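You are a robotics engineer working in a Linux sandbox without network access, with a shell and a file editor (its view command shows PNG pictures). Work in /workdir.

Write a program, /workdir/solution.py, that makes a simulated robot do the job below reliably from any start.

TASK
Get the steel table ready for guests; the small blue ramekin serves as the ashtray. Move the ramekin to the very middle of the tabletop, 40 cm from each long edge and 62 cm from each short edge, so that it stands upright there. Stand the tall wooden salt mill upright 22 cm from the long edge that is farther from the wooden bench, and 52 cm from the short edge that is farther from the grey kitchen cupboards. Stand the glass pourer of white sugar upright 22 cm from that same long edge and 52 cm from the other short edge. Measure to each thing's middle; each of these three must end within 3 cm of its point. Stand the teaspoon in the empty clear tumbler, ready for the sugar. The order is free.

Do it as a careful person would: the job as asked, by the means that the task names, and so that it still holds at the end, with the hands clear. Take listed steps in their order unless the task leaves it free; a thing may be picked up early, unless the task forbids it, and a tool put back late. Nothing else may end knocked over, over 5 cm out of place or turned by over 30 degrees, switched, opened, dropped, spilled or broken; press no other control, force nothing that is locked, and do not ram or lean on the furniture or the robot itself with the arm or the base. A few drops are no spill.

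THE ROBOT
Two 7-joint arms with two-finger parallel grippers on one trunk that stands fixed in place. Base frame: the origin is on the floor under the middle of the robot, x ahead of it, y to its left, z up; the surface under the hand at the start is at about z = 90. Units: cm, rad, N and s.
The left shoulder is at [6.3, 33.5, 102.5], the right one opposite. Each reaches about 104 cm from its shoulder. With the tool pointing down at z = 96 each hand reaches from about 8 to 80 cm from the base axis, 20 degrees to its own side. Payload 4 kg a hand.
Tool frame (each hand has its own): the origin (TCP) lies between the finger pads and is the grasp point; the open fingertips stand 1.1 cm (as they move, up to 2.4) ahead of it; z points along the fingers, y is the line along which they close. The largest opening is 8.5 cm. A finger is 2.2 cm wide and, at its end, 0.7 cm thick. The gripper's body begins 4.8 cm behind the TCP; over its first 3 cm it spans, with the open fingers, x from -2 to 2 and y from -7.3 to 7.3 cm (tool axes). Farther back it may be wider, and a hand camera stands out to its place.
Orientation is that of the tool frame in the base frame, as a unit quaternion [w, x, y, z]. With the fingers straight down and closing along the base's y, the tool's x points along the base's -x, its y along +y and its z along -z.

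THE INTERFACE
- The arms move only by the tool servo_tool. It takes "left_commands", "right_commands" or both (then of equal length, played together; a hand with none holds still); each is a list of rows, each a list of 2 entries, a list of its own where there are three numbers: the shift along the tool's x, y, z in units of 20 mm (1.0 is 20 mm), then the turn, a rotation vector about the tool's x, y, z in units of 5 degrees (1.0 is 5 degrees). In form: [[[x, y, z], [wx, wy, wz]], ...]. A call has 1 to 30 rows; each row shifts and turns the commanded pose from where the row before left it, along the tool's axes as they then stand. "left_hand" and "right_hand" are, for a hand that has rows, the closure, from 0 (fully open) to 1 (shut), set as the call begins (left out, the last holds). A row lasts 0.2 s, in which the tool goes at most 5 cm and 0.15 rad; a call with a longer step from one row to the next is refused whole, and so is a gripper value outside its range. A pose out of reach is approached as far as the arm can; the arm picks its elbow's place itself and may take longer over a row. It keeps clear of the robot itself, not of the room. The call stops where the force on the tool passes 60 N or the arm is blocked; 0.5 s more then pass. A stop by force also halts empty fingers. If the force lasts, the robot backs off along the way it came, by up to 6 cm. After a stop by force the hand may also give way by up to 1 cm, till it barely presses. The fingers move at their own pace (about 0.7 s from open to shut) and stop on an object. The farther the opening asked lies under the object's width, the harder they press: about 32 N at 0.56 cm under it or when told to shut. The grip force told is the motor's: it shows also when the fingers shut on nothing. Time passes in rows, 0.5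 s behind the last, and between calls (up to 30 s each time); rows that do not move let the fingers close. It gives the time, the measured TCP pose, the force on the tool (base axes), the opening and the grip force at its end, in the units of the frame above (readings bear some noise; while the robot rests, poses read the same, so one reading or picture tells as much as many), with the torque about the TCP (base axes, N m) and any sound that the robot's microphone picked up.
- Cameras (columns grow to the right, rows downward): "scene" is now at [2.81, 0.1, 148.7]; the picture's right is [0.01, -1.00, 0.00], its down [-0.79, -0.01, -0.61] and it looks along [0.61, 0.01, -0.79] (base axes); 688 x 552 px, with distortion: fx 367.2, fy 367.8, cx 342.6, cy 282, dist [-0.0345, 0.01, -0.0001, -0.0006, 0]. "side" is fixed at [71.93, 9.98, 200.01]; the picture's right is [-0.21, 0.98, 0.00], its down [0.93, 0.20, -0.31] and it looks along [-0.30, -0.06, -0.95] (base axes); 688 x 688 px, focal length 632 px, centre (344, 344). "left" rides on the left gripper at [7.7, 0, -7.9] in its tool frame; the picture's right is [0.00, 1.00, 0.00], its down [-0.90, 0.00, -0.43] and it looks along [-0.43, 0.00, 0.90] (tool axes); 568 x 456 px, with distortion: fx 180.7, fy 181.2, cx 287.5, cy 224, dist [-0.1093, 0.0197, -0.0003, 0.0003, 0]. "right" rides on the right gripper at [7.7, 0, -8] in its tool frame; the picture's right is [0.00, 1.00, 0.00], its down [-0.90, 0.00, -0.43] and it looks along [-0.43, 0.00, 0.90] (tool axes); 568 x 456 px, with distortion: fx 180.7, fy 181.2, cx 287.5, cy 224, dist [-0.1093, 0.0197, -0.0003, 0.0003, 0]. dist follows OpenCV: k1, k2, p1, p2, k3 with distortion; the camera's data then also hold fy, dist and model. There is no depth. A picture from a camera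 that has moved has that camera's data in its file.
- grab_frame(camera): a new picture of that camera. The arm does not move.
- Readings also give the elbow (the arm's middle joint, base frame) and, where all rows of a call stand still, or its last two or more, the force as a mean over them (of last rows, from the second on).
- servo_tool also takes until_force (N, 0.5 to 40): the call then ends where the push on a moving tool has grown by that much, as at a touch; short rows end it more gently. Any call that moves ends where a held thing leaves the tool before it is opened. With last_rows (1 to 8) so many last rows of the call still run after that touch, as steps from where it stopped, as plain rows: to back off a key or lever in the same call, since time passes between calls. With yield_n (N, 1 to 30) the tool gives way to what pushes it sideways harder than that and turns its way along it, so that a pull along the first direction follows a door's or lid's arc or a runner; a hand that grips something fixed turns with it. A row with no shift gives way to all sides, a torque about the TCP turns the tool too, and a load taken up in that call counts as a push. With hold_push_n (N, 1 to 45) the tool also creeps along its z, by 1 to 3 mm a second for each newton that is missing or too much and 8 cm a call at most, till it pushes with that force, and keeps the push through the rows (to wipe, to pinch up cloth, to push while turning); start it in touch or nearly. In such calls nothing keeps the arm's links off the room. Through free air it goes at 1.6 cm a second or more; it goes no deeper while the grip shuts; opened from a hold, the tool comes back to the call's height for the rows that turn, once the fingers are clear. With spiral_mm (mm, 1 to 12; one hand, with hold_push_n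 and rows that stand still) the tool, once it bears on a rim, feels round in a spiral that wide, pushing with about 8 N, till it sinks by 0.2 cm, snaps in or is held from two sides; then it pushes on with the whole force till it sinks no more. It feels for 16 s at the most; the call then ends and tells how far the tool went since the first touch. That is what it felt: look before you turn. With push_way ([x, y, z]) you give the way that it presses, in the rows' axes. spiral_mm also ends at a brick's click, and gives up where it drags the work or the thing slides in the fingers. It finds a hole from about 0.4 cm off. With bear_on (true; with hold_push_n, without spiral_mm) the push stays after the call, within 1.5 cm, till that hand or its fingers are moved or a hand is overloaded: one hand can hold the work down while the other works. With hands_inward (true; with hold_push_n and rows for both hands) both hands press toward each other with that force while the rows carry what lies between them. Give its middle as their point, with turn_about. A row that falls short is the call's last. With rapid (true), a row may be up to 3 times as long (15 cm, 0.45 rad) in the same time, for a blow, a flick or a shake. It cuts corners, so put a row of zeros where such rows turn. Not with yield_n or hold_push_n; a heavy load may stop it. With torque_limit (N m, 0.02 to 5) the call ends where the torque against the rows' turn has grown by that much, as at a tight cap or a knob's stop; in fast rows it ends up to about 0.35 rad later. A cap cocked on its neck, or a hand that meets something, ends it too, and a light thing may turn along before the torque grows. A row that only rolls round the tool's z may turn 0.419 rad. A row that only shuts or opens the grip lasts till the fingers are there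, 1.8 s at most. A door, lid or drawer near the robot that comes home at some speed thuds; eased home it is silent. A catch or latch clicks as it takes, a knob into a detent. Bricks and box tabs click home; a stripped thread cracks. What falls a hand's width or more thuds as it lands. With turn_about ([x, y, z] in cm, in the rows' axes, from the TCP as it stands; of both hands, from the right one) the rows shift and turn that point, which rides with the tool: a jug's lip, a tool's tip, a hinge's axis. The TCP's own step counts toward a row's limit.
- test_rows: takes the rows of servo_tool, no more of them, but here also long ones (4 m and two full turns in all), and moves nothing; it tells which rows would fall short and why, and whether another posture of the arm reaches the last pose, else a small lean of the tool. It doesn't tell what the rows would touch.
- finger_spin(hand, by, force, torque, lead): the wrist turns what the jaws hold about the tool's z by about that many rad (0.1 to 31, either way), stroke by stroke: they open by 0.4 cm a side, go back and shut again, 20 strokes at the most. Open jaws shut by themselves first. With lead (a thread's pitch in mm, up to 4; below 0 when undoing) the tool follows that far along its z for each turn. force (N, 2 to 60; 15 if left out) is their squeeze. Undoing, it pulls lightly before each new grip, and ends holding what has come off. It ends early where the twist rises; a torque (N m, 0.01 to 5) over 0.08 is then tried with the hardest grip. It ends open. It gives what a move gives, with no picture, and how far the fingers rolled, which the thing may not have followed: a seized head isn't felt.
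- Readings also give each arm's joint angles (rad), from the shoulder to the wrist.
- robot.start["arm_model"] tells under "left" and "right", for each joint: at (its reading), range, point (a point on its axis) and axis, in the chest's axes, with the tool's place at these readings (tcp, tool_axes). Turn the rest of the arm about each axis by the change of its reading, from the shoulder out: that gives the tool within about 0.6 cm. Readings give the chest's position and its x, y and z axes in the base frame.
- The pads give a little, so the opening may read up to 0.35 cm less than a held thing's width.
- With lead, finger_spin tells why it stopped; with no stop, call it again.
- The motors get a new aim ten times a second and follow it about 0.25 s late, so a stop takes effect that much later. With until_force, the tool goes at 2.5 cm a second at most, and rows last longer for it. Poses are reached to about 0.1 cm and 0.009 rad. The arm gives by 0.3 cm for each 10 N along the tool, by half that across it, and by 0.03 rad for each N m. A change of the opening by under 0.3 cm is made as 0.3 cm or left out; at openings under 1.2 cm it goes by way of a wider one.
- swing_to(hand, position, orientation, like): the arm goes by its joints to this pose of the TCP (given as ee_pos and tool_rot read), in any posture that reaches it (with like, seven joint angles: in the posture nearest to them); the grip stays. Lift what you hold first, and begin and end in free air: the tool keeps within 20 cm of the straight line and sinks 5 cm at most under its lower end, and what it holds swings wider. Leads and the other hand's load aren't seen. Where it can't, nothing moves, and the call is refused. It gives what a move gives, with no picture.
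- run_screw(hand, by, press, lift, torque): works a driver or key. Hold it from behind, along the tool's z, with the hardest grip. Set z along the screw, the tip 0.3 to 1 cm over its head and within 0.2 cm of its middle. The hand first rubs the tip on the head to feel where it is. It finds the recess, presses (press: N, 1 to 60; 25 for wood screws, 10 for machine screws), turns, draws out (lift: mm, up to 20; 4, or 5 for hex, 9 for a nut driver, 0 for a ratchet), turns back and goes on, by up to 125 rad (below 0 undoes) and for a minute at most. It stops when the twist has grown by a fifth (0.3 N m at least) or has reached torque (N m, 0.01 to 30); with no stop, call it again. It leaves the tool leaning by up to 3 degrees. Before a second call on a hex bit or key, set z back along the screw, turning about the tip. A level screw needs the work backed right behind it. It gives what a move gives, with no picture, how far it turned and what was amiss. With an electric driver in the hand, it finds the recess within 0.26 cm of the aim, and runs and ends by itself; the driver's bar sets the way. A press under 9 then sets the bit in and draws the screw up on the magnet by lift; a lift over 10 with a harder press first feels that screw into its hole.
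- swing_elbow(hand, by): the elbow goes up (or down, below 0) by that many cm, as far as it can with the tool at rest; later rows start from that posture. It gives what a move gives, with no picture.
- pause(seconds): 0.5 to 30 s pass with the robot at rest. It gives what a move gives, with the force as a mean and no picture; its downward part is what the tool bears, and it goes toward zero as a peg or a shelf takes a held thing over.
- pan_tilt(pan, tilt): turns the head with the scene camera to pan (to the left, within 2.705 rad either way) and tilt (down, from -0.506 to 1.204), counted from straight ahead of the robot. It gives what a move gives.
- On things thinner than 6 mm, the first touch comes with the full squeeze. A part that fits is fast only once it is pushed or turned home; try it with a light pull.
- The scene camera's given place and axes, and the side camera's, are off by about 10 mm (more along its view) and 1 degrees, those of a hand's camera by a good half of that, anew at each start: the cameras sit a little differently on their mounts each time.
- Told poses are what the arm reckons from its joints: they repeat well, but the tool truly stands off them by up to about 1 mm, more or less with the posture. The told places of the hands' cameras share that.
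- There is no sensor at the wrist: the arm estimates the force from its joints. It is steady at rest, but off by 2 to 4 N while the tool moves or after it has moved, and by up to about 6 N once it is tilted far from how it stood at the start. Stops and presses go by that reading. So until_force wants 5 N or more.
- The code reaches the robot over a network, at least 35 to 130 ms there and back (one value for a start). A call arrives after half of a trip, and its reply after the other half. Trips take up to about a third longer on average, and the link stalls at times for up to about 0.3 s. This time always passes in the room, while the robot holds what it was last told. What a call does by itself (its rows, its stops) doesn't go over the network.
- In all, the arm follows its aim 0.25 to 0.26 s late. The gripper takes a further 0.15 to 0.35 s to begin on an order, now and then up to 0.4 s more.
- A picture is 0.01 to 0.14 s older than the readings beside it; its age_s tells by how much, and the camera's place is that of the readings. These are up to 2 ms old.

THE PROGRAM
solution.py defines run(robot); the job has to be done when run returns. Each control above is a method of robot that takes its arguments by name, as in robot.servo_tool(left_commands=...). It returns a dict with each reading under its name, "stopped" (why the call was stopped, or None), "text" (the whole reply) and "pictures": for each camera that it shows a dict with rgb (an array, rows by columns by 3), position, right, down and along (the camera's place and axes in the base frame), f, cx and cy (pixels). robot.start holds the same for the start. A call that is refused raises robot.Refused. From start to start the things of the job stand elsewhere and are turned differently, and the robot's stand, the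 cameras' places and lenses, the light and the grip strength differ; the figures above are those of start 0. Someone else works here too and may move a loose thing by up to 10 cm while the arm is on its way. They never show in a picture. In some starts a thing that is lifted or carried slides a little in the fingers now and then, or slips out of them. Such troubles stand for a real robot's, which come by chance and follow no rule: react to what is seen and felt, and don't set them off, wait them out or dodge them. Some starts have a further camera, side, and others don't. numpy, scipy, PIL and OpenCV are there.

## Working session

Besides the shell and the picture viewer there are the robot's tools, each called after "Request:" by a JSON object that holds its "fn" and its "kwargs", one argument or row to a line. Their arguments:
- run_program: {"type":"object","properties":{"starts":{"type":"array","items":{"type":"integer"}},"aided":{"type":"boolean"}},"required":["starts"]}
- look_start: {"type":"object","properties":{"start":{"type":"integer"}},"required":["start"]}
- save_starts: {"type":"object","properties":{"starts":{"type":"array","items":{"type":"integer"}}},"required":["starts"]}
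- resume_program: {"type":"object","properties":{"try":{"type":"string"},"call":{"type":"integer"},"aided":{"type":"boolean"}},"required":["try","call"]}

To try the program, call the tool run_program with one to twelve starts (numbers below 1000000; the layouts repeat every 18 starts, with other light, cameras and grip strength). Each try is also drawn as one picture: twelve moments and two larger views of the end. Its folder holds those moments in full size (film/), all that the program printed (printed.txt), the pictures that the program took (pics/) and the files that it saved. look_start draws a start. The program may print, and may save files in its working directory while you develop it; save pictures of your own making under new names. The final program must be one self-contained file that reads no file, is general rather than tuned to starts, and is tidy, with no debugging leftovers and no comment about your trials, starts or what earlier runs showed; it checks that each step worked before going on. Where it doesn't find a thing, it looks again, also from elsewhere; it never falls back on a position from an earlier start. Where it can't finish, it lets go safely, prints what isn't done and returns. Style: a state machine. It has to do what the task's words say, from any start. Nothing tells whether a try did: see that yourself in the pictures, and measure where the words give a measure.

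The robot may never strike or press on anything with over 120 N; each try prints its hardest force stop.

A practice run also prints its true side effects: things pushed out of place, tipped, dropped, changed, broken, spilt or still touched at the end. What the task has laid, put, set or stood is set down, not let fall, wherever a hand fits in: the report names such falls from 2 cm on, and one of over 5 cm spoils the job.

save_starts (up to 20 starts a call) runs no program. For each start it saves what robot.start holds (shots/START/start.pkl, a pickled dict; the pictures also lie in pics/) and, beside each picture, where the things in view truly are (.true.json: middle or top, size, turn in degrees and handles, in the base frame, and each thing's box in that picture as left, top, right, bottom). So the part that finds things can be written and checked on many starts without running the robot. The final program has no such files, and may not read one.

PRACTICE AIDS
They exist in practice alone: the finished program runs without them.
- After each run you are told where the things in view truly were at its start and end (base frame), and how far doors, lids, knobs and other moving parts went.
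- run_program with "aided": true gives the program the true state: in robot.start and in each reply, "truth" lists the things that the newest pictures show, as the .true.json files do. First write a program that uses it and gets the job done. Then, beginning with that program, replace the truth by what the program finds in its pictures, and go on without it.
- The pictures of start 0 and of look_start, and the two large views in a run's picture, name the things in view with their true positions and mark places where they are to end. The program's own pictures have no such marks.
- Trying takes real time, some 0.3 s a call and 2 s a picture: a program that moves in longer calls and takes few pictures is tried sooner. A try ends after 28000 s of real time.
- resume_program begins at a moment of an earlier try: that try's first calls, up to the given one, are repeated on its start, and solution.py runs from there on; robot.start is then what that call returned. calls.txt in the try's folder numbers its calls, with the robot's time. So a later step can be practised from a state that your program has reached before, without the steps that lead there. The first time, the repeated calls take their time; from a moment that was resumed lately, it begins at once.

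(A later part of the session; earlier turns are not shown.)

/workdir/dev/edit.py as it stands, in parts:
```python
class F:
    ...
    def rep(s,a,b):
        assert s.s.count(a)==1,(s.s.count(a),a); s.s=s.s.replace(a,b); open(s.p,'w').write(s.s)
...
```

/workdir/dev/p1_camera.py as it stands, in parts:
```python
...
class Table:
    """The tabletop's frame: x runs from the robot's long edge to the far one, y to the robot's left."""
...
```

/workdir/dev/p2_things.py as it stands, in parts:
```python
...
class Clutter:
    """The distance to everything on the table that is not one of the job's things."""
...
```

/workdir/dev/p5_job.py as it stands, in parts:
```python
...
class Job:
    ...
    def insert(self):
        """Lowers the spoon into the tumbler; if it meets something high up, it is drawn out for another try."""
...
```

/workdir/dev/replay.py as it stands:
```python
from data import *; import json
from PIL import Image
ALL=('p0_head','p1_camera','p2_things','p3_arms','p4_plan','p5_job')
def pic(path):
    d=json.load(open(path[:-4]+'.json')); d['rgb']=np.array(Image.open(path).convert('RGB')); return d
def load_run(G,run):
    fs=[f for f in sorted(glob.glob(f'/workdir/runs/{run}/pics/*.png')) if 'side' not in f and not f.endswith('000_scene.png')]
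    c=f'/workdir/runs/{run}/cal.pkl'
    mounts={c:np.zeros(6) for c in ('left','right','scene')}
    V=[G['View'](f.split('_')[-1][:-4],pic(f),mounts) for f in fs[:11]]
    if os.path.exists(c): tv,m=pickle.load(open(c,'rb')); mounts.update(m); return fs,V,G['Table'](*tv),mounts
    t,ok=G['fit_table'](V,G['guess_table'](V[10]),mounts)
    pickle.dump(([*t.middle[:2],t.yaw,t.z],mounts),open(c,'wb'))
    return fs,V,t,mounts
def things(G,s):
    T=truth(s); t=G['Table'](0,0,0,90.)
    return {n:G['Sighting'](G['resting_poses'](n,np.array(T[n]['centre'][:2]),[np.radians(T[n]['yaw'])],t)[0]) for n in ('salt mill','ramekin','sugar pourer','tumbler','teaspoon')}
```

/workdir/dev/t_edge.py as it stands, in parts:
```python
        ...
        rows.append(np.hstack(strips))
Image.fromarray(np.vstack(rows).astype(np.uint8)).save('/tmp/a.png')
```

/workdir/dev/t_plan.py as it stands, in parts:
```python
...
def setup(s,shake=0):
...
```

```bash
cd /workdir && cat dev/p3_arms.py dev/p4_plan.py
```

```text
# ---------------------------------------------------------------- the arms

FREE_STEP, CARRY_STEP = 3.2, 1.8  # cm in a servo row


def fingertip(opening):
    """How far the fingertips stand ahead of the TCP."""
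    return math.sqrt(5.7 ** 2 - (opening / 2 - 0.52) ** 2) - 3.25


def hand_balls(opening):
    """Balls (x, y, z, radius) in the tool frame that cover fingers, gripper, cameras and wrist."""
    tip, half = fingertip(opening), opening / 2
    pairs = [(0, half + 0.5, tip - 1.0, 1.2), (0, half + 0.9, tip - 3.0, 1.4), (0, half + 1.5, tip - 5.3, 1.8),
             (0, 3.9 + 0.18 * opening, -7, 2.1), (0, 1.8, -7, 2.4), (5, 2.7, -16, 2.8)]
    singles = [(0, 0, -10, 4.3), (0, 0, -14, 4.6), (0, 0, -19, 5), (0, 0, -24, 5), (0, 0, -30, 5.5), (8, 0, -9, 2.6)]
    return np.array([(x, sign * y, z, r) for x, y, z, r in pairs for sign in (-1, 1)] + singles, float)


class Arm:
    """One arm: its readings, a model of its reach, and its moves."""

    def __init__(self, link, name):
        self.link, self.name, self.side = link, name, 1 if name == "left" else -1
        model = link.robot.start["arm_model"][name]
        shoulder, elbow, wrist = (np.array(model["point"][k]) for k in (1, 3, 5))
        self.shoulder = shoulder + link.readings["chest position"]
        self.lengths = [np.linalg.norm(a - b) for a, b in ((shoulder, elbow), (elbow, wrist), (wrist, model["tcp"]))]
        self.yaw = -self.side * math.pi
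        self.park = np.array([25, 60 * self.side, 122, 0.95 * self.side, 0.2])

    @property
    def opening(self):
        return self.link.readings[self.name + "_width"]

    @property
    def axes(self):
        w, x, y, z = self.link.readings[self.name + "_tool_rot"]
        return Rotation.from_quat([x, y, z, w]).as_matrix()

    @property
    def pose(self):
        axes = self.axes
        yaw = self.yaw + wrap(math.atan2(axes[0, 1], -axes[1, 1]) - self.yaw)
        lean = math.atan2(axes[:, 2] @ heading(yaw), -axes[2, 2])
        return np.array([*self.link.readings[self.name + "_ee_pos"], yaw, lean])

    def balls(self):
        """Balls in the base frame that cover the whole arm as it stands."""
        hand = hand_balls(self.opening)
        centres, elbow = placed(hand, self.pose), np.array(self.link.readings[self.name + "_elbow"])
        wrist = backed_off(self.pose, self.lengths[2])[:3]
        links = np.concatenate([np.linspace(self.shoulder, elbow, 9), np.linspace(elbow, wrist, 8)])
        return np.column_stack([np.concatenate([centres, links]), np.append(hand[:, 3], [6.0] * len(links))])

    def strain(self, poses):
        """How near the joints come to their ends along paths of poses, elbow up: 0 is easy, above 1 out of reach."""
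        upper, fore, hand = self.lengths
        axes = axes_of(poses)
        line = poses[..., :3] - hand * axes[..., 2] - self.shoulder
        span = np.linalg.norm(line, axis=-1, keepdims=True)
        along = line / span
        hinge = unit(np.cross(UP, along))
        rise = np.arccos(np.clip((upper ** 2 + span ** 2 - fore ** 2) / (2 * upper * span), -1, 1))
        forearm = unit(line - upper * (np.cos(rise) * along + np.sin(rise) * np.cross(along, hinge)))
        bend = np.cross(forearm, axes[..., 2])

        def turn(start, end, about):
            angle = np.arctan2(np.sum(np.cross(start, end) * about, -1), np.sum(start * end, -1))
            return np.abs(np.unwrap(angle, axis=-1))

        pitch = np.arctan2(np.linalg.norm(bend, axis=-1), np.sum(forearm * axes[..., 2], -1))
        ranges = ((span[..., 0], 66, 72.3), (span[..., 0], 32, 25.5), (np.hypot(line[..., 0], line[..., 1]), 20, 8),
                  (pitch, 1.7, 2.03), (pitch, 0.5, 0.12), (turn(hinge, bend, forearm), 1.5, 2.7),
                  (turn(bend, -axes[..., 1], axes[..., 2]), 2.2, 2.95))
        return np.max([np.maximum((value - easy) / (end - easy), 0) for value, easy, end in ranges], (0, -1))

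    def rows(self, poses):
        """The servo rows that lead from the measured pose through the given ones."""
        rows, place, axes = [], self.pose[:3], self.axes
        for pose, next_axes in zip(poses, axes_of(poses)):
            turn = Rotation.from_matrix(axes.T @ next_axes).as_rotvec()
            rows.append([((pose[:3] - place) @ axes / 2).tolist(), (turn / math.radians(5)).tolist()])
            place, axes = pose[:3], next_axes
        return rows

    def can_follow(self, waypoints):
        """Asks the robot whether the arm gets through the waypoints."""
        poses, last = [], self.pose
        for pose in waypoints:
            poses += list(np.linspace(last, pose, 2 + int(np.abs(pose - last)[3:].max() / 0.6))[1:])
            last = pose
        try:
            reply = self.link.robot.test_rows(**{self.name + "_commands": self.rows(np.array(poses[:30]))})
        except self.link.robot.Refused:
            return True
        return "would fall short" not in reply["text"]

    def move(self, goal, step=FREE_STEP, **options):
        return self.link.move({self: goal}, step, **options)

    def set_opening(self, opening):
        closure = float(np.clip(1 - opening / WIDE_OPEN, 0, 1))
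        self.link.call("servo_tool", **{self.name + "_commands": [[[0, 0, 0], [0, 0, 0]]], self.name + "_hand": closure})


class Link:
    """The robot, with its latest readings."""

    def __init__(self, robot):
        self.robot, self.readings = robot, dict(robot.start)
        self.mounts = {camera: np.zeros(6) for camera in ("left", "right", "scene")}
        self.arms = [Arm(self, "left"), Arm(self, "right")]

    def call(self, control, **arguments):
        reply = getattr(self.robot, control)(**arguments)
        self.readings.update(reply)
        return reply

    def view(self, camera):
        picture = self.call("grab_frame", camera=camera)["pictures"][camera]
        return View(camera, picture, self.mounts, self.readings.get(camera + "_width", WIDE_OPEN))

    def turn_head(self, pan, tilt):
        self.call("pan_tilt", pan=pan, tilt=tilt)
        return self.view("scene")

    def move(self, goals, step=FREE_STEP, **options):
        """Moves arms straight to their goal poses, easing in and out. Returns why that stopped, or None."""
        def rows_needed():
            gaps = [goal - arm.pose for arm, goal in goals.items()]
            return max(max(np.linalg.norm(g[:3]) / step, np.linalg.norm(g[3:]) / 0.085) for g in gaps)

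        for calls_left in range(math.ceil((rows_needed() + 0.01) / 28), 0, -1):
            count = min(math.ceil(rows_needed() / calls_left) + 2, 30)
            speed = np.minimum(np.minimum(np.arange(count), np.arange(count)[::-1]) + 1, 3)
            shares = np.cumsum(speed)[:, None] / speed.sum() / calls_left
            rows = {arm.name + "_commands": arm.rows(arm.pose + shares * (goal - arm.pose))
                    for arm, goal in goals.items()}
            stopped = self.call("servo_tool", **rows, **options)["stopped"]
            for arm in goals:
                arm.yaw = arm.pose[3]
            if stopped:
                return stopped
        gaps = [goal - arm.pose for arm, goal in goals.items()]
        return "fell short" if any(np.linalg.norm(g[:3]) > 1.0 or np.abs(g[3:]).max() > 0.06 for g in gaps) else None


# ---------------------------------------------------------------- planning

HOVER, LAST_LOOK = 9.0, 5.5  # from the grasp, back along the fingers
CARRY_HEIGHTS = (3.5, 7.5, 12.0, 16.5, 21.0)
LONGEST_LEG = 14.0
EASY_COST, STUCK_COST = 8.0, 300.0
GRIP_POINTS = {MILL: (14.2, 0.0), POURER: (10.6, 0.0), RAMEKIN: (4.5, 4.15)}  # height, and how far off its axis
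LYING_GRIP_POINTS = {MILL: 2.5, POURER: 2.0, SPOON: 1.7}  # from the middle toward the end that is to be on top
OPENINGS = {MILL: 8.5, POURER: 8.5, RAMEKIN: 3.6, SPOON: 4.0}
RELEASE_OPENINGS = {**OPENINGS, SPOON: 2.4}
HELD_WIDTHS = {MILL: (3.5, 5.9), POURER: (4.5, 7.1), RAMEKIN: (0.3, 1.6), SPOON: (0.3, 1.6)}


@dataclass(frozen=True)
class Grip:
    """A way to take a thing: the hand's lean, and which wall (ramekin) or which way round (a lying thing)."""
    lean: float
    side: int
    cost: float


@dataclass(frozen=True)
class Hold:
    """How a thing sits in a hand: its middle in the tool frame, whether both head the same way, and its pitch."""
    offset: np.ndarray
    way: int
    pitch: float

    @classmethod
    def between(cls, tool, thing):
        way = 1 if math.cos(thing[3] - tool[3]) > 0 else -1
        return cls((thing[:3] - tool[:3]) @ axes_of(tool), way, thing[4] - way * tool[4])

    def thing_poses(self, tools):
        turned = tools[..., 3:] * [1, self.way] + [math.pi * (self.way < 0), self.pitch]
        return np.concatenate([tools[..., :3] + axes_of(tools) @ self.offset, turned], -1)

    def tool_poses(self, things):
        tools = things.copy()
        tools[..., 3:] = (things[..., 3:] - [math.pi * (self.way < 0), self.pitch]) * [1, self.way]
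        tools[..., :3] -= axes_of(tools) @ self.offset
        return tools


@dataclass
class Plan:
    name: str
    arm: Arm
    grip: Grip
    hold: Hold
    grasp: np.ndarray
    release: np.ndarray
    cost: float
    approach: list = None
    carry: list = None

    @property
    def length(self):
        return np.linalg.norm((self.release - self.grasp)[:2])

    def swept(self):
        """Balls in the base frame that cover hand and load along the whole way."""
        way = [backed_off(self.grasp, HOVER), self.grasp, *self.carry, self.release, backed_off(self.release, HOVER)]
        balls = np.concatenate([hand_balls(OPENINGS[self.name]), load_balls(self.name, self.hold)])
        centres = placed(balls, sampled(np.array(way), 4))
        return np.column_stack([centres.reshape(-1, 3), np.tile(balls[:, 3], len(centres))])


def grips_for(name, sighting):
    if sighting.lying:
        leans, best, weight = ((-12, 0, 10, 20), 0.1, 40) if name == SPOON else ((12, 24), 0.4, 10)
    else:
        leans, best, weight = (12, 20, 28, 36), 0.4, 10
    sides = (1, -1) if sighting.lying or name == RAMEKIN else (1,)
    poorer_view = 1.5 * sighting.lying
    return [Grip(lean, side, weight * (lean - best) ** 2 + poorer_view * (side < 0))
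            for lean in np.radians(leans) for side in sides]


def grasp_poses(name, sighting, grip, yaws, table):
    """Tool poses that take a thing: a standing one with each of the headings, a lying one across its length."""
    if not sighting.lying:
        height, aside = GRIP_POINTS[name]
        places = np.append(sighting.xy, table.z + height) + grip.side * aside * heading(yaws + math.pi / 2)
        return np.column_stack([places, yaws, np.full(len(yaws), grip.lean)])
    toward, back = sighting.pose[3] + math.pi * (name != SPOON), LYING_GRIP_POINTS[name]
    tip, sin = fingertip(np.mean(HELD_WIDTHS[name])), math.sin(grip.lean)
    height = table.z + tip * math.cos(grip.lean) + 1.1 * abs(sin)
    if name == SPOON:
        back += tip * sin
    else:
        height = max(height + 0.4, sighting.pose[2])
    place = np.append(sighting.xy, height) - back * heading(toward)
    return np.array([[*place, toward + math.pi * (grip.side < 0), grip.side * grip.lean]])


def hold_at(grasp, sighting):
    thing = sighting.pose if sighting.lying else np.array([*sighting.pose[:3], grasp[3], sighting.pose[4]])
    return Hold.between(grasp, thing)


def load_balls(name, hold):
    """Balls in the tool frame that cover the held thing."""
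    shape = SHAPES[name]
    if name == SPOON:
        balls = np.array([(6, 0, 0, 1.0), (4, 0, 0, 1.2), (1.5, 0, 0, 0.7), (-4.5, 0, 0, 0.6), (-6.5, 0, 0, 0.6)])
    else:
        along, turn = grid_of(np.linspace(-1, 1, int(shape.height / 4) + 2) * (shape.height / 2 - 1), full_circle(8)).T
        radius = shape.radius - 0.8
        balls = np.column_stack([along, radius * np.cos(turn), radius * np.sin(turn), np.ones(len(turn))])
    tool = np.zeros(5)
    return np.column_stack([placed(balls, hold.thing_poses(tool)) @ axes_of(tool), balls[:, 3]])


def hangs(thing):
    """Whether a pose is that of the spoon with its bowl down."""
    return thing[4] < -0.7


def entry_pose(hold, release):
    """From where the held thing goes straight to its release pose."""
    thing = hold.thing_poses(release)
    if hangs(thing):
        return shifted(release, unit(UP - axes_of(thing)[:, 0]) * (SHAPES[TUMBLER].height + 2.8))
    return shifted(release, CARRY_HEIGHTS[0] * UP)


def sampled(waypoints, count):
    """Evenly spaced poses along each leg of paths given as arrays (..., waypoint, 5)."""
    shares = np.linspace(0, 1, count)[:, None]
    legs = waypoints[..., :-1, None, :] * (1 - shares) + waypoints[..., 1:, None, :] * shares
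    return legs.reshape(waypoints.shape[:-2] + (-1, 5))


def simplified(waypoints):
    """Drops the waypoints that lie on the straight way between their neighbours."""
    kept = [waypoints[0]]
    for pose, following in zip(waypoints[1:], waypoints[2:]):
        line = np.linspace(kept[-1], following, 201)
        if np.abs((line - pose) * [1, 1, 1, 20, 20]).max(1).min() > 0.3:
            kept.append(pose)
    return kept + [waypoints[-1]]


def short_legs(waypoints):
    """The waypoints after the first, with further ones wherever a leg is long."""
    return [pose for start, end in zip(waypoints, waypoints[1:])
            for pose in np.linspace(start, end, 2 + int(np.linalg.norm((end - start)[:3]) / LONGEST_LEG))[1:]]


class Planner:
    """Chooses hand, grip and ways that keep the arm within its reach and everything clear of other things."""

    def __init__(self, tabletop, arms, least_gap, misses):
        self.tabletop, self.table, self.arms = tabletop, tabletop.table, arms
        self.least_gap, self.misses = least_gap, misses

    def cost(self, arm, waypoints, balls, without=(), count=12, grounded=False):
        """The cost of paths (..., waypoint, 5); infinite where they can't be taken.

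        On grounded paths the fingers may come down to the table."""
        poses = sampled(np.asarray(waypoints), count)
        centres = placed(balls, poses)
        gaps = np.min(self.tabletop.gap(centres, without) - balls[:, 3], -1)
        aloft = balls[:, 3] > (2 if grounded else 0)
        gaps = np.minimum(gaps, np.min(centres[..., aloft, 2] - balls[aloft, 3], -1) - self.table.z + 0.5)
        tight, strain = np.maximum(4 - gaps, 0) ** 2, arm.strain(poses)
        cost = tight.max(-1) + tight.mean(-1) + 6 * strain ** 2
        return np.where((gaps.min(-1) < self.least_gap) | (strain > 1), np.inf, cost)

    def travel(self, arm, goal):
        """Waypoints for the empty hand from where it is to a pose, over the top of everything, or None."""
        start, routes = arm.pose, []
        for turns, level, eased in itertools.product((-1, 0, 1), self.table.z + np.array([27, 23, 18]), (0, 1)):
            end = np.array([*goal[:3], start[3] + wrap(goal[3] - start[3]) + turns * 2 * math.pi, goal[4]])
            rise, sink = (shifted(pose, max(level - pose[2], 0) * UP) for pose in (start, end))
            for pose in (rise, sink)[:2 * eased]:
                pose[4] += 0.3 * unit(pose[:2] - arm.shoulder[:2]) @ heading(pose[3])[:2]
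            half = (rise + sink) / 2
            for place, lean in itertools.product((half[:3], [42, 20 * arm.side, level]), (half[4], 0.0, 0.35, -0.35)):
                routes.append([start, rise, np.array([*place, half[3], lean]), sink, end])
        routes = np.array(routes)
        legs = np.diff(routes, axis=1)
        costs = (self.cost(arm, routes, hand_balls(WIDE_OPEN)) + 0.03 * np.linalg.norm(legs[..., :3], axis=-1).sum(-1)
                 + 0.5 * np.abs(legs[..., 3:]).sum((1, 2)) + 0.3 * np.maximum(self.table.z + 27 - routes[:, 2, 2], 0))
        return simplified(routes[costs.argmin()])[1:] if np.isfinite(costs.min()) else None

    def drop_risk(self, name, ways):
        """The share of each way on which a thing that slipped would land on something or near the table's edge."""
        below = ways * [1, 1, 0] + (self.table.z + 1.5) * UP
        room = np.minimum(self.table.margin(below), self.tabletop.gap(below, (name,)))
        return np.clip(1 - room / 6, 0, 1).mean(-1)

    def carry(self, arm, name, hold, start, release):
        """The cost of the cheapest way for a held thing to its entry pose, as low as it can be, and its waypoints."""
        load, entry = load_balls(name, hold), entry_pose(hold, release)
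        balls = np.concatenate([hand_balls(HELD_WIDTHS[name][1]), load])
        floor = start[2] - (hull_points(name, hold.thing_poses(start))[:, 2].min() - self.table.z)
        corners = self.table.to_base(grid_of(np.arange(-35.0, 0, 7), np.arange(-49.0, 50, 7), [0.0]))[:, :2]
        corners = np.vstack([(start[:2] + entry[:2]) / 2, corners])
        first, second = (np.linalg.norm(corners - pose[:2], axis=1) + 0.1 for pose in (start, entry))
        detour = first + second - first[0] - second[0]
        corners, first, second, detour = (values[detour < 30] for values in (corners, first, second, detour))
        tilted = abs(entry[4] - start[4]) > 0.3
        best = np.inf, None
        for lift, turns, late in itertools.product(CARRY_HEIGHTS, (0, -1, 1), (False, True)[:1 + tilted]):
            end = np.array([*entry[:3], start[3] + wrap(entry[3] - start[3]) + turns * 2 * math.pi, entry[4]])
            base = (0.5 if name == SPOON else 2.0) * (lift - CARRY_HEIGHTS[0]) + abs(end[3] - start[3])
            if base >= best[0] or abs(end[3] - start[3]) > 5.5:
                continue
            rise, sink = (shifted(pose, max(floor + lift - pose[2], 0) * UP) for pose in (start, end))
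            middles = rise + (sink - rise) * (first / (first + second))[:, None]
            middles[:, :2] = corners
            if late:
                middles[:, 2::2] = rise[2::2]
            routes = np.array([[rise, middle, sink] for middle in middles])
            aloft = (first + second) * (middles[:, 2] - rise[2]) + second * (sink[2] - rise[2])
            costs = self.cost(arm, routes, balls, (name,), 18) + 0.2 * detour + 0.5 * (detour > 0) + 0.006 * aloft
            costs += 10 * self.drop_risk(name, hold.thing_poses(sampled(routes, 9))[..., :3])
            costs += base + self.cost(arm, [[start, rise], [sink, end]], balls, (name,), grounded=True).max() / 4
            if costs.min() < best[0]:
                best = costs.min(), simplified([start, *routes[costs.argmin()], end])
        return best

    def rim_gaps(self, tools):
        """How far the hand stays from the tumbler's wall in each pose."""
        hand, shape = hand_balls(RELEASE_OPENINGS[SPOON]), SHAPES[TUMBLER]
        centres = placed(hand, tools) - np.append(self.tabletop.things[TUMBLER].xy, self.table.z + shape.height)
        beside = np.hypot(centres[..., 0], centres[..., 1]) - shape.radius
        return np.min(np.hypot(beside, np.maximum(centres[..., 2], 0)) - hand[:, 3], -1)

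    def releases(self, arm, name, hold, targets):
        """Tool poses that let go at the targets, with the costs of coming down to each and backing off from it.

        The spoon goes as deep into the tumbler as the hand's room over the rim allows."""
        releases, balls = hold.tool_poses(targets), hand_balls(RELEASE_OPENINGS[name])
        without, raised = (name,), np.zeros(len(targets))
        if hangs(targets[0]):
            without += (TUMBLER,)
            for _ in range(10):
                raised += 0.2 * (self.rim_gaps(releases + np.outer(raised, [0, 0, 1, 0, 0])) < 0.3)
            releases[:, 2] += raised
        else:
            balls = np.concatenate([balls, load_balls(name, hold) - [0, 0, 0, 0.9]])  # a goal may be a snug one
        paths = [[backed_off(pose, HOVER), pose, entry_pose(hold, pose)] for pose in releases]
        return releases, self.cost(arm, paths, balls, without, 6, True) + np.where(raised < 1.7, 3 * raised, np.inf)

    def route(self, plan, start):
        """Completes a plan with the way for its thing from a pose on; tells whether there is one."""
        cost, waypoints = self.carry(plan.arm, plan.name, plan.hold, start, plan.release)
        if waypoints is not None:
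            plan.cost, plan.carry, plan.release[3] = plan.cost + cost, short_legs(waypoints), waypoints[-1][3]
        return waypoints is not None

    def plans(self, name, targets):
        """Whole plans for taking a thing to one of the target poses, the cheapest first."""
        sighting, drafts, plans = self.tabletop.things[name], [], []
        for arm, grip in itertools.product(self.arms if len(targets) else [], grips_for(name, sighting)):
            grasps = grasp_poses(name, sighting, grip, full_circle(24), self.table)
            hold = hold_at(grasps[0], sighting)
            releases, costs = self.releases(arm, name, hold, targets)
            paths = [[backed_off(pose, HOVER), pose] for pose in grasps]
            costs += sum(5 * (miss.grip.side == grip.side) + 4 * (miss.grip.lean == grip.lean) + 2 * (miss.arm is arm)
                         for miss in self.misses if miss.name == name)
            costs = costs + grip.cost + self.cost(arm, paths, hand_balls(OPENINGS[name]), (name,), 6, True)[:, None]
            for index in np.argsort(costs + np.abs(wrap(grasps[:, None, 3] - releases[:, 3])), None)[:9:4]:
                i, j = np.unravel_index(index, costs.shape)
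                if np.isfinite(costs[i, j]):
                    drafts.append(Plan(name, arm, grip, hold, grasps[i].copy(), releases[j].copy(), costs[i, j]))
        for draft in sorted(drafts, key=lambda d: d.cost):
            draft.approach = self.travel(draft.arm, backed_off(draft.grasp, HOVER))
            if draft.approach is not None:
                draft.grasp[3] = draft.approach[-1][3]
                plans += [draft] * self.route(draft, draft.grasp)
            if len(plans) >= 5:
                break
        return sorted(plans, key=lambda p: p.cost)

    def onward_plans(self, plan, targets):
        """The same for a thing that is already in the hand."""
        if not len(targets):
            return []
        start, (releases, costs) = plan.arm.pose, self.releases(plan.arm, plan.name, plan.hold, targets)
        way = np.abs(wrap(releases[:, 3] - start[3])) + np.linalg.norm(releases[:, :2] - start[:2], axis=1)
        drafts = [Plan(plan.name, plan.arm, plan.grip, plan.hold, start, releases[k].copy(), costs[k], [])
                  for k in np.argsort(costs + way)[:16:3] if np.isfinite(costs[k])]
        return sorted((draft for draft in drafts if self.route(draft, start)), key=lambda p: p.cost + p.length / 2)

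    def suppose(self, tabletop):
        return Planner(tabletop, self.arms, self.least_gap, self.misses)

    def schedule(self, names, known):
        """The cost of doing the things in their best order, and the plans for the first of them.

        `known` keeps what has been worked out for each set of things still to do."""
        if frozenset(names) not in known:
            best = STUCK_COST * len(names), []
            for name in names:
                plans = self.plans(name, self.tabletop.targets(name))
                if plans:
                    rest = self.suppose(self.tabletop.after(plans[0])).schedule([n for n in names if n != name], known)
                    best = min(best, (plans[0].cost + rest[0], plans), key=lambda option: option[0])
                if best[0] < EASY_COST * len(names):
                    break
            known[frozenset(names)] = best
        return known[frozenset(names)]

    def proposals(self, names, movable):
        """Plans for the next move: a thing to its goal or else, where all are stuck, another out of the way."""
        top = self.tabletop
        yield from self.schedule(names, {})[1]
        for name in names:
            yield from self.plans(name, top.targets(name))
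        for name, other in itertools.product(names, movable):
            freed = self.suppose(top.without(other)).plans(name, top.targets(name)) if other != name else []
            if freed:
                yield from self.plans(other, top.spare_targets(other, top.things[other].xy, freed[0].swept()))


def first_followed(plans):
    """The first plan that the robot itself finds within its reach."""
    for plan in plans:
        waypoints = [*plan.approach, *simplified([plan.grasp, *plan.carry]), plan.release]
        if plan.arm.can_follow([*waypoints, backed_off(plan.release, HOVER)]):
            return plan
    return None
```

```bash
cd /workdir && cat dev/p5_job.py dev/debug.py; cat dev/t_plan.py; cat dev/edit.py
```

```text
# ---------------------------------------------------------------- the job

SURVEY_STOPS = ((38, 30, 123, -math.pi / 2, 0.0), (44, 24, 126, 0.0, 0.56), (52, 29, 126, 0.0, 0.56),
                (40, 32, 126, 0.0, 0.56))  # for the left hand; the right one mirrors it
LOOKOUTS = ((-28, 14), (-28, -14), (-28, 42), (-28, -42), (-6, -42), (-6, -14), (-6, 14), (-6, 42))  # on the table
HEAD_AHEAD, HEAD_TURNS = (0.0, 0.9), ((0.45, 0.95), (-0.45, 0.95))
MOST_TRIES, MOST_REROUTES, MOST_REFUSALS = 10, 6, 3


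@dataclass
class Tabletop:
    """What is known of the table: where it stands, the job's things on it, and the clutter."""
    table: Table
    things: dict
    spoon_home: bool = False
    clutter: Clutter = None

    @property
    def wanted(self):
        return [name for name in SHAPES if not (name == SPOON and self.spoon_home)]

    @property
    def missing(self):
        return [name for name in self.wanted if name not in self.things]

    def without(self, name):
        return replace(self, things={other: sighting for other, sighting in self.things.items() if other != name})

    def after(self, plan):
        """The table as it will be once a plan has been carried out."""
        pose = plan.hold.thing_poses(plan.release)
        if hangs(pose):
            return replace(self.without(SPOON), spoon_home=True)
        return replace(self, things={**self.things, plan.name: Sighting(pose)})

    def goal(self, name):
        return self.table.to_base([*GOALS[name], 0])[:2]

    def is_done(self, name, tolerance=1.6):
        if name == SPOON:
            return self.spoon_home and TUMBLER in self.things
        sighting = self.things.get(name)
        return bool(sighting and not sighting.lying and np.linalg.norm(sighting.xy - self.goal(name)) < tolerance)

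    def gap(self, points, without):
        """The distance from points to the nearest thing or clutter."""
        gap = self.clutter.distance(points) if self.clutter else np.full(points.shape[:-1], 99.0)
        for name, sighting in self.things.items():
            if name not in without:
                gap = np.minimum(gap, body_distance(name, sighting.pose, points))
                if name == TUMBLER and self.spoon_home:
                    gap = np.minimum(gap, body_distance(name, sighting.pose, points - 3 * UP) - 2.5)
        return gap

    def targets(self, name):
        """The poses in which a thing may be let go at its goal."""
        if name != SPOON:
            return resting_poses(name, self.goal(name), full_circle(24), self.table)
        if TUMBLER not in self.things:
            return np.zeros((0, 5))
        return np.concatenate([spoon_in_tumbler(self.things[TUMBLER], self.table, full_circle(24), [slant],
                                                [4 * math.tan(slant)], [0]) for slant in (0.36, 0.48)])

    def spare_targets(self, name, near, keep_clear=()):
        """Poses at a few free spots near a point, off the other things' goals and clear of the given balls."""
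        shape = SHAPES[name]
        spots = np.append(near, self.table.z + 2) + grid_of(*[np.arange(-30.0, 31, 3)] * 2, [0.0])
        room = shape.height / 2 if name == SPOON else shape.radius
        free = (self.table.margin(spots) > room + 1.5) & (self.gap(spots, (name,)) > room + 2.5)
        for other in GOALS.keys() - {name}:
            free &= np.linalg.norm(spots[:, :2] - self.goal(other), axis=1) > room + 7
        for ball in keep_clear:
            if ball[2] - ball[3] < self.table.z + shape.height + 1:
                free &= np.linalg.norm(spots[:, :2] - ball[:2], axis=1) > room + ball[3] + 2
        spots = spots[free, :2]
        nearest = spots[np.argsort(np.linalg.norm(spots - near, axis=1))[:36:5]]
        return resting_poses(name, nearest, full_circle(24), self.table)

    def spots(self, name, reach):
        """The free spots of the table, within reach of where a thing was last seen."""
        spots = self.table.to_base(grid_of(np.arange(-39.5, 30, 0.6), np.arange(-61.5, 62, 0.6), [1.0]))
        if name in self.things:
            spots = spots[np.linalg.norm(spots[:, :2] - self.things[name].xy, axis=1) < reach]
        return spots[self.clutter.distance(spots) > 0, :2] if self.clutter else spots[:, :2]

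    def look_for(self, names, evidences, reach=np.inf):
        """Sightings of those things that the views show, where they were or within reach of there."""
        seen, near = {}, {}

        def accept(name, sighting):
            seen[name] = sighting
            for evidence in evidences:
                if name != TUMBLER:
                    evidence.hide(hull_points(name, sighting.pose))

        for name in names:
            near[name] = best_of(refine(name, e, self.things[name].pose) for e in evidences if name in self.things)
            if near[name].score > SHAPES[name].least_score + 0.08:
                accept(name, near[name])
        for name in [name for name in names if name not in seen]:
            spots, least = self.spots(name, reach), SHAPES[name].least_score
            for other in seen.values():
                spots = spots[np.linalg.norm(spots - other.xy, axis=1) > 4]
            found = best_of(search(name, e, spots, self.table) for e in evidences)
            if max(found.score, near[name].score) < least and name in (MILL, POURER) and reach == np.inf:
                found = best_of(search(name, e, spots[::2], self.table, lying=True) for e in evidences)
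                least += 0.12
            if found.score > max(least, near[name].score + 0.1):
                accept(name, found)
            elif near[name].score > 0.6 * least:
                accept(name, near[name])
        debug(None, "seen", {name: seen.get(name) for name in names})
        return seen

    def shows_spoon_home(self, evidence):
        """Whether a hand's view shows the spoon standing in the tumbler, with either face up."""
        poses = np.concatenate([
            spoon_in_tumbler(self.things[TUMBLER], self.table, full_circle(60), face * np.arange(0.3, 0.8, 0.08),
                             face * np.arange(0, 2.6, 0.6), np.arange(-1.5, 1.6, 0.5)) for face in (1, -1)])
        debug(None, "home", best_pose(SPOON, evidence, poses))
        return best_pose(SPOON, evidence, poses).score > 0.23


class State(Enum):
    MEASURE = auto()
    SURVEY = auto()
    LOOK_AGAIN = auto()
    CHOOSE = auto()
    APPROACH = auto()
    AIM = auto()
    CLOSE_IN = auto()
    GRIP = auto()
    CARRY = auto()
    REROUTE = auto()
    SET_DOWN = auto()
    INSERT = auto()
    RISE = auto()
    LET_GO = auto()
    CHECK_SPOON = auto()
    FINISH = auto()
    END = auto()


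class Job:
    """The state machine; each state's method does one step, checks it and returns the next state."""

    def __init__(self, robot):
        self.link = Link(robot)
        self.arms = self.link.arms
        self.top = self.cloud = self.plan = self.likeness = None
        self.tries = dict.fromkeys((SPOON, RAMEKIN, MILL, POURER), 0)
        self.lookouts, self.misses, self.refuted = [], [], {}
        self.reroutes, self.firm, self.surveyed = 0, True, False

    def run(self):
        state, refusals = State.MEASURE, 0
        while state is not State.END:
            debug(self, state)
            try:
                state = getattr(self, state.name.lower())()
            except self.link.robot.Refused as refusal:
                print("A call was refused:", refusal)
                refusals += 1
                if refusals > MOST_REFUSALS or self.top is None:
                    state = State.FINISH
                else:
                    state = State.REROUTE if self.holding() else State.SURVEY

    # -- helpers

    def planner(self, least_gap):
        return Planner(self.top, self.arms, least_gap, self.misses)

    def evidence(self, camera):
        evidence = Evidence(self.link.view(camera), self.top.table)
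        for arm in self.arms:
            if arm.name != camera:
                evidence.hide_balls(arm.balls())
        return evidence

    def disturbed(self, evidences, names):
        """Notes which of the things clearly stand elsewhere now, and tells whether there are any."""
        things = self.top.things
        seen = self.top.look_for([name for name in SHAPES if name in names and name in things], evidences, 12)
        moved = {name: sighting for name, sighting in seen.items()
                 if sighting.differs(things[name]) and sighting.score > SHAPES[name].least_score + 0.12}
        things.update(moved)
        return bool(moved)

    def holding(self):
        return bool(self.plan) and HELD_WIDTHS[self.plan.name][0] < self.plan.arm.opening < HELD_WIDTHS[self.plan.name][1]

    def missed(self):
        """Notes that the grip didn't come off, so that the next one is chosen differently."""
        self.misses.append(self.plan)
        return State.LET_GO

    def load_pose(self):
        return self.plan.hold.thing_poses(self.plan.arm.pose)

    def slid(self, view):
        """Whether the held thing looks different in the hand's camera than it did at the last look."""
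        before, self.likeness = self.likeness, Likeness(view, hull_points(self.plan.name, self.load_pose()))
        debug(self, "like", before and round(before.match(view), 2))
        return before is not None and self.plan.name != SPOON and before.match(view) < 0.6

    def note_left(self):
        """Takes the thing that was held to be on the table under the hand, until it has been seen."""
        pose = self.load_pose()
        self.top.things[self.plan.name] = Sighting(resting_poses(self.plan.name, pose[:2], pose[3:4], self.top.table)[0])

    def travel(self, arm, goal):
        """Takes an empty hand to a pose over the top of everything. Returns why that stopped, or None."""
        route = self.planner(-1.0).travel(arm, goal)
        if route is None:
            route = [shifted(arm.pose, max(self.top.table.z + 27 - arm.pose[2], 0) * UP), goal]
        return next(filter(None, map(arm.move, route)), None)

    def park(self, arms):
        for arm in arms:
            if np.linalg.norm(arm.pose[:3] - arm.park[:3]) > 3 and self.travel(arm, arm.park):
                arm.move(shifted(arm.pose, 5 * UP))
                self.travel(arm, arm.park)

    def look_down_on(self, spot):
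        """The view of the hand that gets its camera over a spot most easily."""
        poses = grid_of(spot[:1], spot[1:], [self.top.table.z + 27], full_circle(12), (0.1, 0.3, 0.5, 0.7))
        poses[:, :3] -= 6 * heading(poses[:, 3])
        strains = np.array([arm.strain(poses[:, None]) for arm in self.arms]) + 0.5 * np.abs(poses[:, 4] - 0.4)
        which, best = np.unravel_index(strains.argmin(), strains.shape)
        self.park([self.arms[1 - which]])
        self.travel(self.arms[which], poses[best])
        return self.evidence(self.arms[which].name)

    # -- states

    def measure(self):
        """Finds the tabletop, the cameras' mounting errors and the clutter from a few views of each hand."""
        link = self.link
        views = [View(arm.name, link.robot.start["pictures"][arm.name], link.mounts) for arm in self.arms]
        for stop in SURVEY_STOPS:
            link.move({arm: np.multiply(stop, [1, arm.side, 1, arm.side, 1]) for arm in self.arms})
            views += [link.view(arm.name) for arm in self.arms]
        link.move({arm: arm.park for arm in self.arms})
        views.append(link.turn_head(*HEAD_AHEAD))
        table, confirmed = fit_table(views, guess_table(views[-1]), link.mounts)
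        if not confirmed:
            views += [link.turn_head(*turn) for turn in (*HEAD_TURNS, HEAD_AHEAD)]
            table, confirmed = fit_table(views, guess_table(views[-1]), link.mounts)
        debug(self, "table", table.middle, table.yaw, confirmed)
        if not confirmed:
            print("The tabletop's edges were not found.")
            return State.FINISH
        self.cloud = np.concatenate([stereo_points(views[k], [views[k + 2], views[k + 4]], table) for k in (4, 5)])
        self.top = Tabletop(table, {})
        return State.SURVEY

    def survey(self):
        """Takes the hands out of the way and looks the whole table over."""
        self.park(self.arms)
        top, before, self.surveyed = self.top, self.top.things, True
        top.things = {name: sighting for name, sighting in top.look_for(top.wanted, [self.evidence("scene")]).items()
                      if np.linalg.norm(sighting.xy - self.refuted.get(name, np.inf)) > 2}
        self.lookouts = [before[name].xy for name in top.missing if name in before]
        self.lookouts += [top.table.to_base([*spot, 0])[:2] for spot in LOOKOUTS]
        return State.LOOK_AGAIN if top.missing else State.CHOOSE

    def look_again(self):
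        """Looks for what is missing with a hand's camera, from over one spot after another."""
        top, evidence = self.top, self.look_down_on(self.lookouts.pop(0))
        for name in top.things.keys() - {TUMBLER}:
            evidence.hide(hull_points(name, top.things[name].pose))
        top.things.update(top.look_for(top.missing, [evidence]))
        if top.missing and self.lookouts:
            return State.LOOK_AGAIN
        self.park(self.arms)
        return State.CHOOSE

    def choose(self):
        """Picks the next move; a thing that can't get to its goal from where it is goes to a freer spot first."""
        top = self.top
        if top.clutter is None:
            top.clutter = Clutter(self.cloud, top.things, top.table)
        movable = [name for name, tries in self.tries.items() if tries < MOST_TRIES and name in top.things]
        waiting = [name for name in movable if not top.is_done(name) and len(top.targets(name))]
        roomy, tight, front = self.planner(0.6), self.planner(-0.4), top.table.to_base([-28, 0, 0])[:2]
        self.plan = first_followed(itertools.chain(
            roomy.proposals(waiting, movable), tight.proposals(waiting, movable),
            (plan for name in waiting if np.linalg.norm(top.things[name].xy - front) > 10
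             for plan in tight.plans(name, top.spare_targets(name, front)))))
        if self.plan is None:
            return State.FINISH if self.surveyed else State.SURVEY
        self.tries[self.plan.name] += 1
        self.reroutes, self.firm, self.likeness, self.surveyed = 0, True, None, False
        debug(self, self.plan)
        return State.APPROACH

    def approach(self):
        """Brings the open hand over the thing, with a look round before it sinks."""
        plan, arm = self.plan, self.plan.arm
        self.park([other for other in self.arms if other is not arm])
        if arm.move(plan.approach.pop(0)):
            return State.SURVEY
        if not plan.approach:
            return State.AIM
        if len(plan.approach) == 1 and self.disturbed([self.evidence(arm.name), self.evidence("scene")], SHAPES):
            return State.CHOOSE
        return State.APPROACH

    def aim(self):
        """Measures the thing from close by and corrects the grasp; the other things have to be where they were."""
        plan, arm, top = self.plan, self.plan.arm, self.top
        hand, expected = self.evidence(arm.name), top.things[plan.name]
        sighting = top.look_for([plan.name], [hand], 12).get(plan.name)
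        if sighting is None:
            self.refuted[plan.name] = expected.xy
            self.misses.append(plan)
            return State.SURVEY
        top.things[plan.name] = sighting
        if self.disturbed([hand, self.evidence("scene")], SHAPES.keys() - {plan.name}) or sighting.differs(expected):
            return State.CHOOSE
        grasp = grasp_poses(plan.name, sighting, plan.grip, plan.grasp[3:4], top.table)[0]
        plan.grasp = np.array([*grasp[:3], plan.grasp[3] + wrap(grasp[3] - plan.grasp[3]), grasp[4]])
        return State.CLOSE_IN

    def close_in(self):
        """Brings the fingertips near the thing and looks whether it is still there."""
        plan, arm, top = self.plan, self.plan.arm, self.top
        arm.set_opening(OPENINGS[plan.name])
        if arm.move(backed_off(plan.grasp, LAST_LOOK), 1.5):
            return self.missed()
        sighting = top.look_for([plan.name], [self.evidence(arm.name)], 12).get(plan.name)
        if sighting is None or sighting.differs(top.things[plan.name], 1.1):
            top.things[plan.name] = sighting or top.things[plan.name]
            return self.missed()
        return State.GRIP

    def grip(self):
        """Goes in gently and shuts the fingers; for the spoon they first feel for the table."""
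        plan, arm = self.plan, self.plan.arm
        if plan.name == SPOON:
            arm.move(shifted(plan.grasp, 0.8 * UP), 0.5, until_force=9)
            arm.move(shifted(plan.grasp, -0.9 * UP), 0.12, until_force=6)
        else:
            arm.move(plan.grasp, 0.5, until_force=9)
        debug(self, "down", plan.grasp)
        if np.linalg.norm(arm.pose[:3] - plan.grasp[:3]) > 0.9:
            return self.missed()
        arm.set_opening(0)
        debug(self, "shut")
        if not self.holding():
            return self.missed()
        self.slid(self.link.view(arm.name))
        del self.top.things[plan.name]
        self.refuted.pop(plan.name, None)
        plan.carry.insert(0, shifted(arm.pose, 2 * UP))
        return State.CARRY

    def carry(self):
        """One leg of the way, then a look at the load and at the other things."""
        plan, arm = self.plan, self.plan.arm
        stopped = arm.move(plan.carry.pop(0), CARRY_STEP)
        debug(self, "leg", stopped)
        evidences = [self.evidence(arm.name), self.evidence("scene")]
        if not self.holding():
            return State.RISE
        if self.slid(evidences[0].view) and plan.carry:
            self.firm, stopped = False, "the load slid"
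        for evidence in evidences:
            evidence.hide(hull_points(plan.name, self.load_pose()))
        if self.disturbed(evidences, SHAPES) or stopped:
            return State.REROUTE
        if plan.carry:
            return State.CARRY
        return State.INSERT if hangs(plan.hold.thing_poses(plan.release)) else State.SET_DOWN

    def reroute(self):
        """Finds a new way for the held thing: to its goal while the grip is firm, or else to a spare spot."""
        top, plan = self.top, self.plan
        self.reroutes += 1
        choices = [top.spare_targets(plan.name, self.load_pose()[:2])] if self.reroutes <= MOST_REROUTES else []
        if self.firm and self.reroutes <= MOST_REROUTES / 2:
            choices.insert(0, top.targets(plan.name))
        new_plan = first_followed(onward for targets in choices for least_gap in (0.6, -1.0)
                                  for onward in self.planner(least_gap).onward_plans(plan, targets))
        if new_plan:
            self.plan = new_plan
            debug(self, self.plan)
            return State.CARRY
        height = hull_points(plan.name, self.load_pose())[:, 2].min() - top.table.z
        plan.release = shifted(plan.arm.pose, -height * UP)
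        return State.SET_DOWN

    def set_down(self):
        """Lowers the thing till the table bears it; a touch that comes early is felt for once more."""
        plan, arm = self.plan, self.plan.arm
        for _ in range(2):
            stopped = arm.move(shifted(plan.release, -1.2 * UP), 0.25, until_force=7)
            debug(self, "set", plan.release, stopped)
            if arm.pose[2] < plan.release[2] + 1:
                break
        self.note_left()
        return State.LET_GO

    def insert(self):
        """Lowers the spoon into the tumbler; if it meets something high up, it is drawn out for another try."""
        plan, arm = self.plan, self.plan.arm
        entry = arm.pose
        stopped = arm.move(plan.release, 0.5, until_force=8)
        debug(self, "set", plan.release, stopped)
        if self.holding() and arm.pose[2] > plan.release[2] + 3.5:
            arm.move(entry, 1.0)
            return State.REROUTE
        return State.LET_GO

    def rise(self):
        """After a thing has slipped out, lifts the shut fingers clear of it before they open."""
        arm = self.plan.arm
        print("The", self.plan.name, "slipped out of the fingers.")
        self.note_left()
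        arm.move(shifted(arm.pose, 5 * UP), 1.5)
        return State.LET_GO

    def let_go(self):
        """Opens the fingers and backs off."""
        plan, arm = self.plan, self.plan.arm
        at_tumbler = plan.name == SPOON and hangs(self.load_pose())
        arm.set_opening(max(RELEASE_OPENINGS[plan.name], arm.opening))
        arm.move(backed_off(arm.pose, HOVER), 1.5)
        arm.set_opening(WIDE_OPEN)
        return State.CHECK_SPOON if at_tumbler and TUMBLER in self.top.things else State.SURVEY

    def check_spoon(self):
        """Looks whether the spoon stands in the tumbler: from where the hand is, then from above."""
        top = self.top
        for from_above in (False, True):
            hand = self.look_down_on(top.things[TUMBLER].xy) if from_above else self.evidence(self.plan.arm.name)
            if top.shows_spoon_home(hand):
                self.top = replace(top.without(SPOON), spoon_home=True)
                break
        return State.SURVEY

    def finish(self):
        undone = [name for name in self.tries if not (self.top and self.top.is_done(name, 2.6))]
        print("Not done: " + ", ".join(undone) if undone else "The table is ready.")
        return State.END


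def run(robot):
    Job(robot).run()


LOG = open("log.txt", "w")
JOB = []


def debug(job, *what):
    np.set_printoptions(precision=2, suppress=True, linewidth=220)
    if job: JOB[:] = [job]
    if not JOB: return
    job = JOB[0]
    def short(w):
        if isinstance(w, dict): return " ".join("%s%s" % (k[:3], short(v)) for k, v in w.items())
        if isinstance(w, Sighting): return "(%.1f %.1f%s s%.2f)" % (*w.xy, " %.0f/%.0f" % tuple(np.degrees(w.pose[3:])) if w.pose[4] < 1.5 else "", w.score)
        if isinstance(w, Plan): return "PLAN %s %s lean %.0f side %d cost %.1f grasp %s release %s legs %d top %.1f" % (w.name, w.arm.name, math.degrees(w.grip.lean), w.grip.side, w.cost, w.grasp, w.release, len(w.carry), max(c[2] for c in w.carry) - w.grasp[2])
        if isinstance(w, str): return w.replace("the commanded pose now lies on the row's line, as far along as the tool got", "").replace("the force on the tool changed by as much as was asked", "touch")
        return str(w)
    r = job.link.readings
    tail = ""
    if job.plan and isinstance(what[0], str) and what[0] in ("down", "shut", "leg", "set"):
        n = job.plan.arm.name
        tail = "| at %s F %s w %s" % (job.plan.arm.pose, r[n + "_wrist_force"], r[n + "_width"])
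    extra = [l for l in r.get("text", "").split("\n") if "sound" in l or "heard" in l or "out of reach" in l]
    print("%6.1f" % r["time"], "#%d" % job.link.count, *[short(w) for w in what], tail, *extra, file=LOG, flush=True)


_call = Link.call
Link.count = 0
def _counted(self, control, **arguments):
    self.count += 1
    return _call(self, control, **arguments)
Link.call = _counted
from replay import *; import time
G=lib(ALL); G['debug']=lambda *a:None; globals().update({k:v for k,v in G.items() if k!="__name__"})
np.set_printoptions(precision=1,suppress=True,linewidth=200)
class Rb:
    Refused=RuntimeError
    def test_rows(s,**k): return {'text':''}
def setup(s,shake=0):
    T=truth(s); t=Table(*T['steel table']['top'][:2],0,90.)
    rb=Rb(); rb.start=pickle.load(open(f'/workdir/shots/{s%18}/start.pkl','rb')); job=Job(rb); job.surveyed=True; link=job.link
    for a in link.arms:
        q=Rotation.from_matrix(axes_of(a.park)).as_quat(); link.readings[a.name+'_ee_pos']=a.park[:3]; link.readings[a.name+'_tool_rot']=[q[3],*q[:3]]; a.yaw=a.park[3]
    top=job.top=Tabletop(t,{}); top.things=things(G,s)
    rng=np.random.default_rng(s); a=rng.uniform(0,7,20000); r=np.sqrt(rng.uniform(0,1,20000)); c=np.c_[np.cos(a),np.sin(a),0*a]
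    pts=t.to_base(np.vstack([c*11.8+(3.5,20.4,8),c*r[:,None]*11+(-8,41,18),rng.uniform((-8,-57,2),(32,-6,3.1),(90000,3)),rng.uniform((0,-6,2),(1,-5,2.1),(900,3))]))
    top.clutter=Clutter(pts,top.things,t)
    while shake:
        n=list(SHAPES)[rng.integers(5)] if shake==1 else MILL; p=top.things[n].pose.copy(); p[:2]+=rng.uniform(4,10)*heading(rng.uniform(0,7))[:2]; p[3]+=rng.uniform(-.5,.5)
        if shake==2: p=resting_poses(n,p[:2],[rng.uniform(0,7)],t,True)[0]
        H=hull_points(n,p)
        if top.gap(H,(n,)).min()>1.5 and t.margin(H).min()>1: top.things[n]=Sighting(p); break
    return job
if __name__=='__main__':
  for s in eval(sys.argv[1]):
    job=setup(s,int(sys.argv[2]) if len(sys.argv)>2 else 0); top=job.top; out=[]; t0=time.time()
    while job.choose()==State.APPROACH:
        job.surveyed=True; p=job.plan; end=p.hold.thing_poses(p.release)
        if hangs(end): del top.things[SPOON]; top.spoon_home=True
        else: top.things[p.name]=Sighting(end)
        out.append(f"{p.name[:3]}{'' if top.is_done(p.name) else '*SPARE'} {p.arm.name[0]}{np.degrees(p.grip.lean):.0f}/{p.grip.side} up{max(c[2] for c in p.carry)-p.grasp[2]:.0f} c{p.cost:.0f}")
    left=[n for n in job.tries if not top.is_done(n)]
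    print(s,' | '.join(out),'STUCK %s'%left if left else '',round(time.time()-t0))
class F:
    def __init__(s,p): s.p='/workdir/dev/'+p; s.s=open(s.p).read()
    def rep(s,a,b):
        assert s.s.count(a)==1,(s.s.count(a),a); s.s=s.s.replace(a,b); open(s.p,'w').write(s.s)
    def between(s,a,b,new):
        i=s.s.index(a); j=s.s.index(b,i); s.s=s.s[:i]+new+s.s[j:]; open(s.p,'w').write(s.s)
```

```bash
cd /workdir/dev && cat replay.py data.py | head -80; python3 - <<'E'
import pickle
for s in (36,49,55):
    t,c=pickle.load(open(f'cloud{s}.pkl','rb')); print(s,t,c.shape)
E
```

```text
from data import *; import json
from PIL import Image
ALL=('p0_head','p1_camera','p2_things','p3_arms','p4_plan','p5_job')
def pic(path):
    d=json.load(open(path[:-4]+'.json')); d['rgb']=np.array(Image.open(path).convert('RGB')); return d
def load_run(G,run):
    fs=[f for f in sorted(glob.glob(f'/workdir/runs/{run}/pics/*.png')) if 'side' not in f and not f.endswith('000_scene.png')]
    c=f'/workdir/runs/{run}/cal.pkl'
    mounts={c:np.zeros(6) for c in ('left','right','scene')}
    V=[G['View'](f.split('_')[-1][:-4],pic(f),mounts) for f in fs[:11]]
    if os.path.exists(c): tv,m=pickle.load(open(c,'rb')); mounts.update(m); return fs,V,G['Table'](*tv),mounts
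    t,ok=G['fit_table'](V,G['guess_table'](V[10]),mounts)
    pickle.dump(([*t.middle[:2],t.yaw,t.z],mounts),open(c,'wb'))
    return fs,V,t,mounts
def things(G,s):
    T=truth(s); t=G['Table'](0,0,0,90.)
    return {n:G['Sighting'](G['resting_poses'](n,np.array(T[n]['centre'][:2]),[np.radians(T[n]['yaw'])],t)[0]) for n in ('salt mill','ramekin','sugar pourer','tumbler','teaspoon')}
import pickle, glob, os, sys, numpy as np
def lib(parts=('p0_head','p1_camera','p2_things')):
    g={'__name__':'__main__'}
    for p in parts:
        f=f'/workdir/dev/{p}.py'
        if os.path.exists(f): exec(compile(open(f).read(),f,'exec'),g)
    return g
def truth(s):
    import json
    T={}
    for f in glob.glob(f'/workdir/shots/{s%18}/pics/*.true.json'):
        for t in json.load(open(f))['things']: T[t['name']]=t
    return T
STARTS=[19,20,21,23,25,26,29,32,33,34]
def log(s): return pickle.load(open(f'/workdir/runs/004_start{s}/log.pkl','rb'))
36 [np.float64(70.33926974407916), np.float64(0.0774451536304717), np.float64(0.0027268792058962772), np.float64(89.97650323305524)] (42685, 3)
49 [np.float64(69.9264823970326), np.float64(5.153161477620139), np.float64(-0.0021212725440158974), np.float64(89.89433174355182)] (45495, 3)
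55 [np.float64(65.17232878096232), np.float64(5.095658010506755), np.float64(-0.001664403919868537), np.float64(90.05857629075467)] (55672, 3)
```

```bash
cd /workdir/dev && python3 - <<'E'
from edit import F
f=F('t_plan.py')
f.rep("""    top.clutter=Clutter(pts,top.things,t)
""","""    if os.path.exists(f'cloud{s}.pkl'):
        tv,pts=pickle.load(open(f'cloud{s}.pkl','rb')); t=top.table=Table(*tv)
    top.clutter=Clutter(pts,top.things,t)
""")
E
cat > /tmp/cl.py <<'E'
import sys; sys.path.insert(0,'/workdir/dev'); import os; os.chdir('/workdir/dev')
from t_plan import *
import matplotlib; matplotlib.use('Agg'); import matplotlib.pyplot as plt
fig,ax=plt.subplots(4,6,figsize=(20,13))
for a,s in zip(ax.ravel(),range(36,60)):
    job=setup(s); c=job.top.clutter
    H=c.heights[55-22:55+22,77-22:77+22]
    a.imshow(H,vmin=0,vmax=10,extent=(-22.5,21.5,21.5,-22.5),cmap='viridis'); a.add_patch(plt.Circle((0,0),4.5,fill=False,color='r')); a.set_title(str(s)); a.invert_yaxis(); a.invert_xaxis()
plt.tight_layout(); plt.savefig('/tmp/a.png',dpi=70)
E
python3 /tmp/cl.py
```

```text
Traceback (most recent call last):
  File "/tmp/cl.py", line 3, in <module>
    import matplotlib; matplotlib.use('Agg'); import matplotlib.pyplot as plt
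    ^^^^^^^^^^^^^^^^^
ModuleNotFoundError: No module named 'matplotlib'
```

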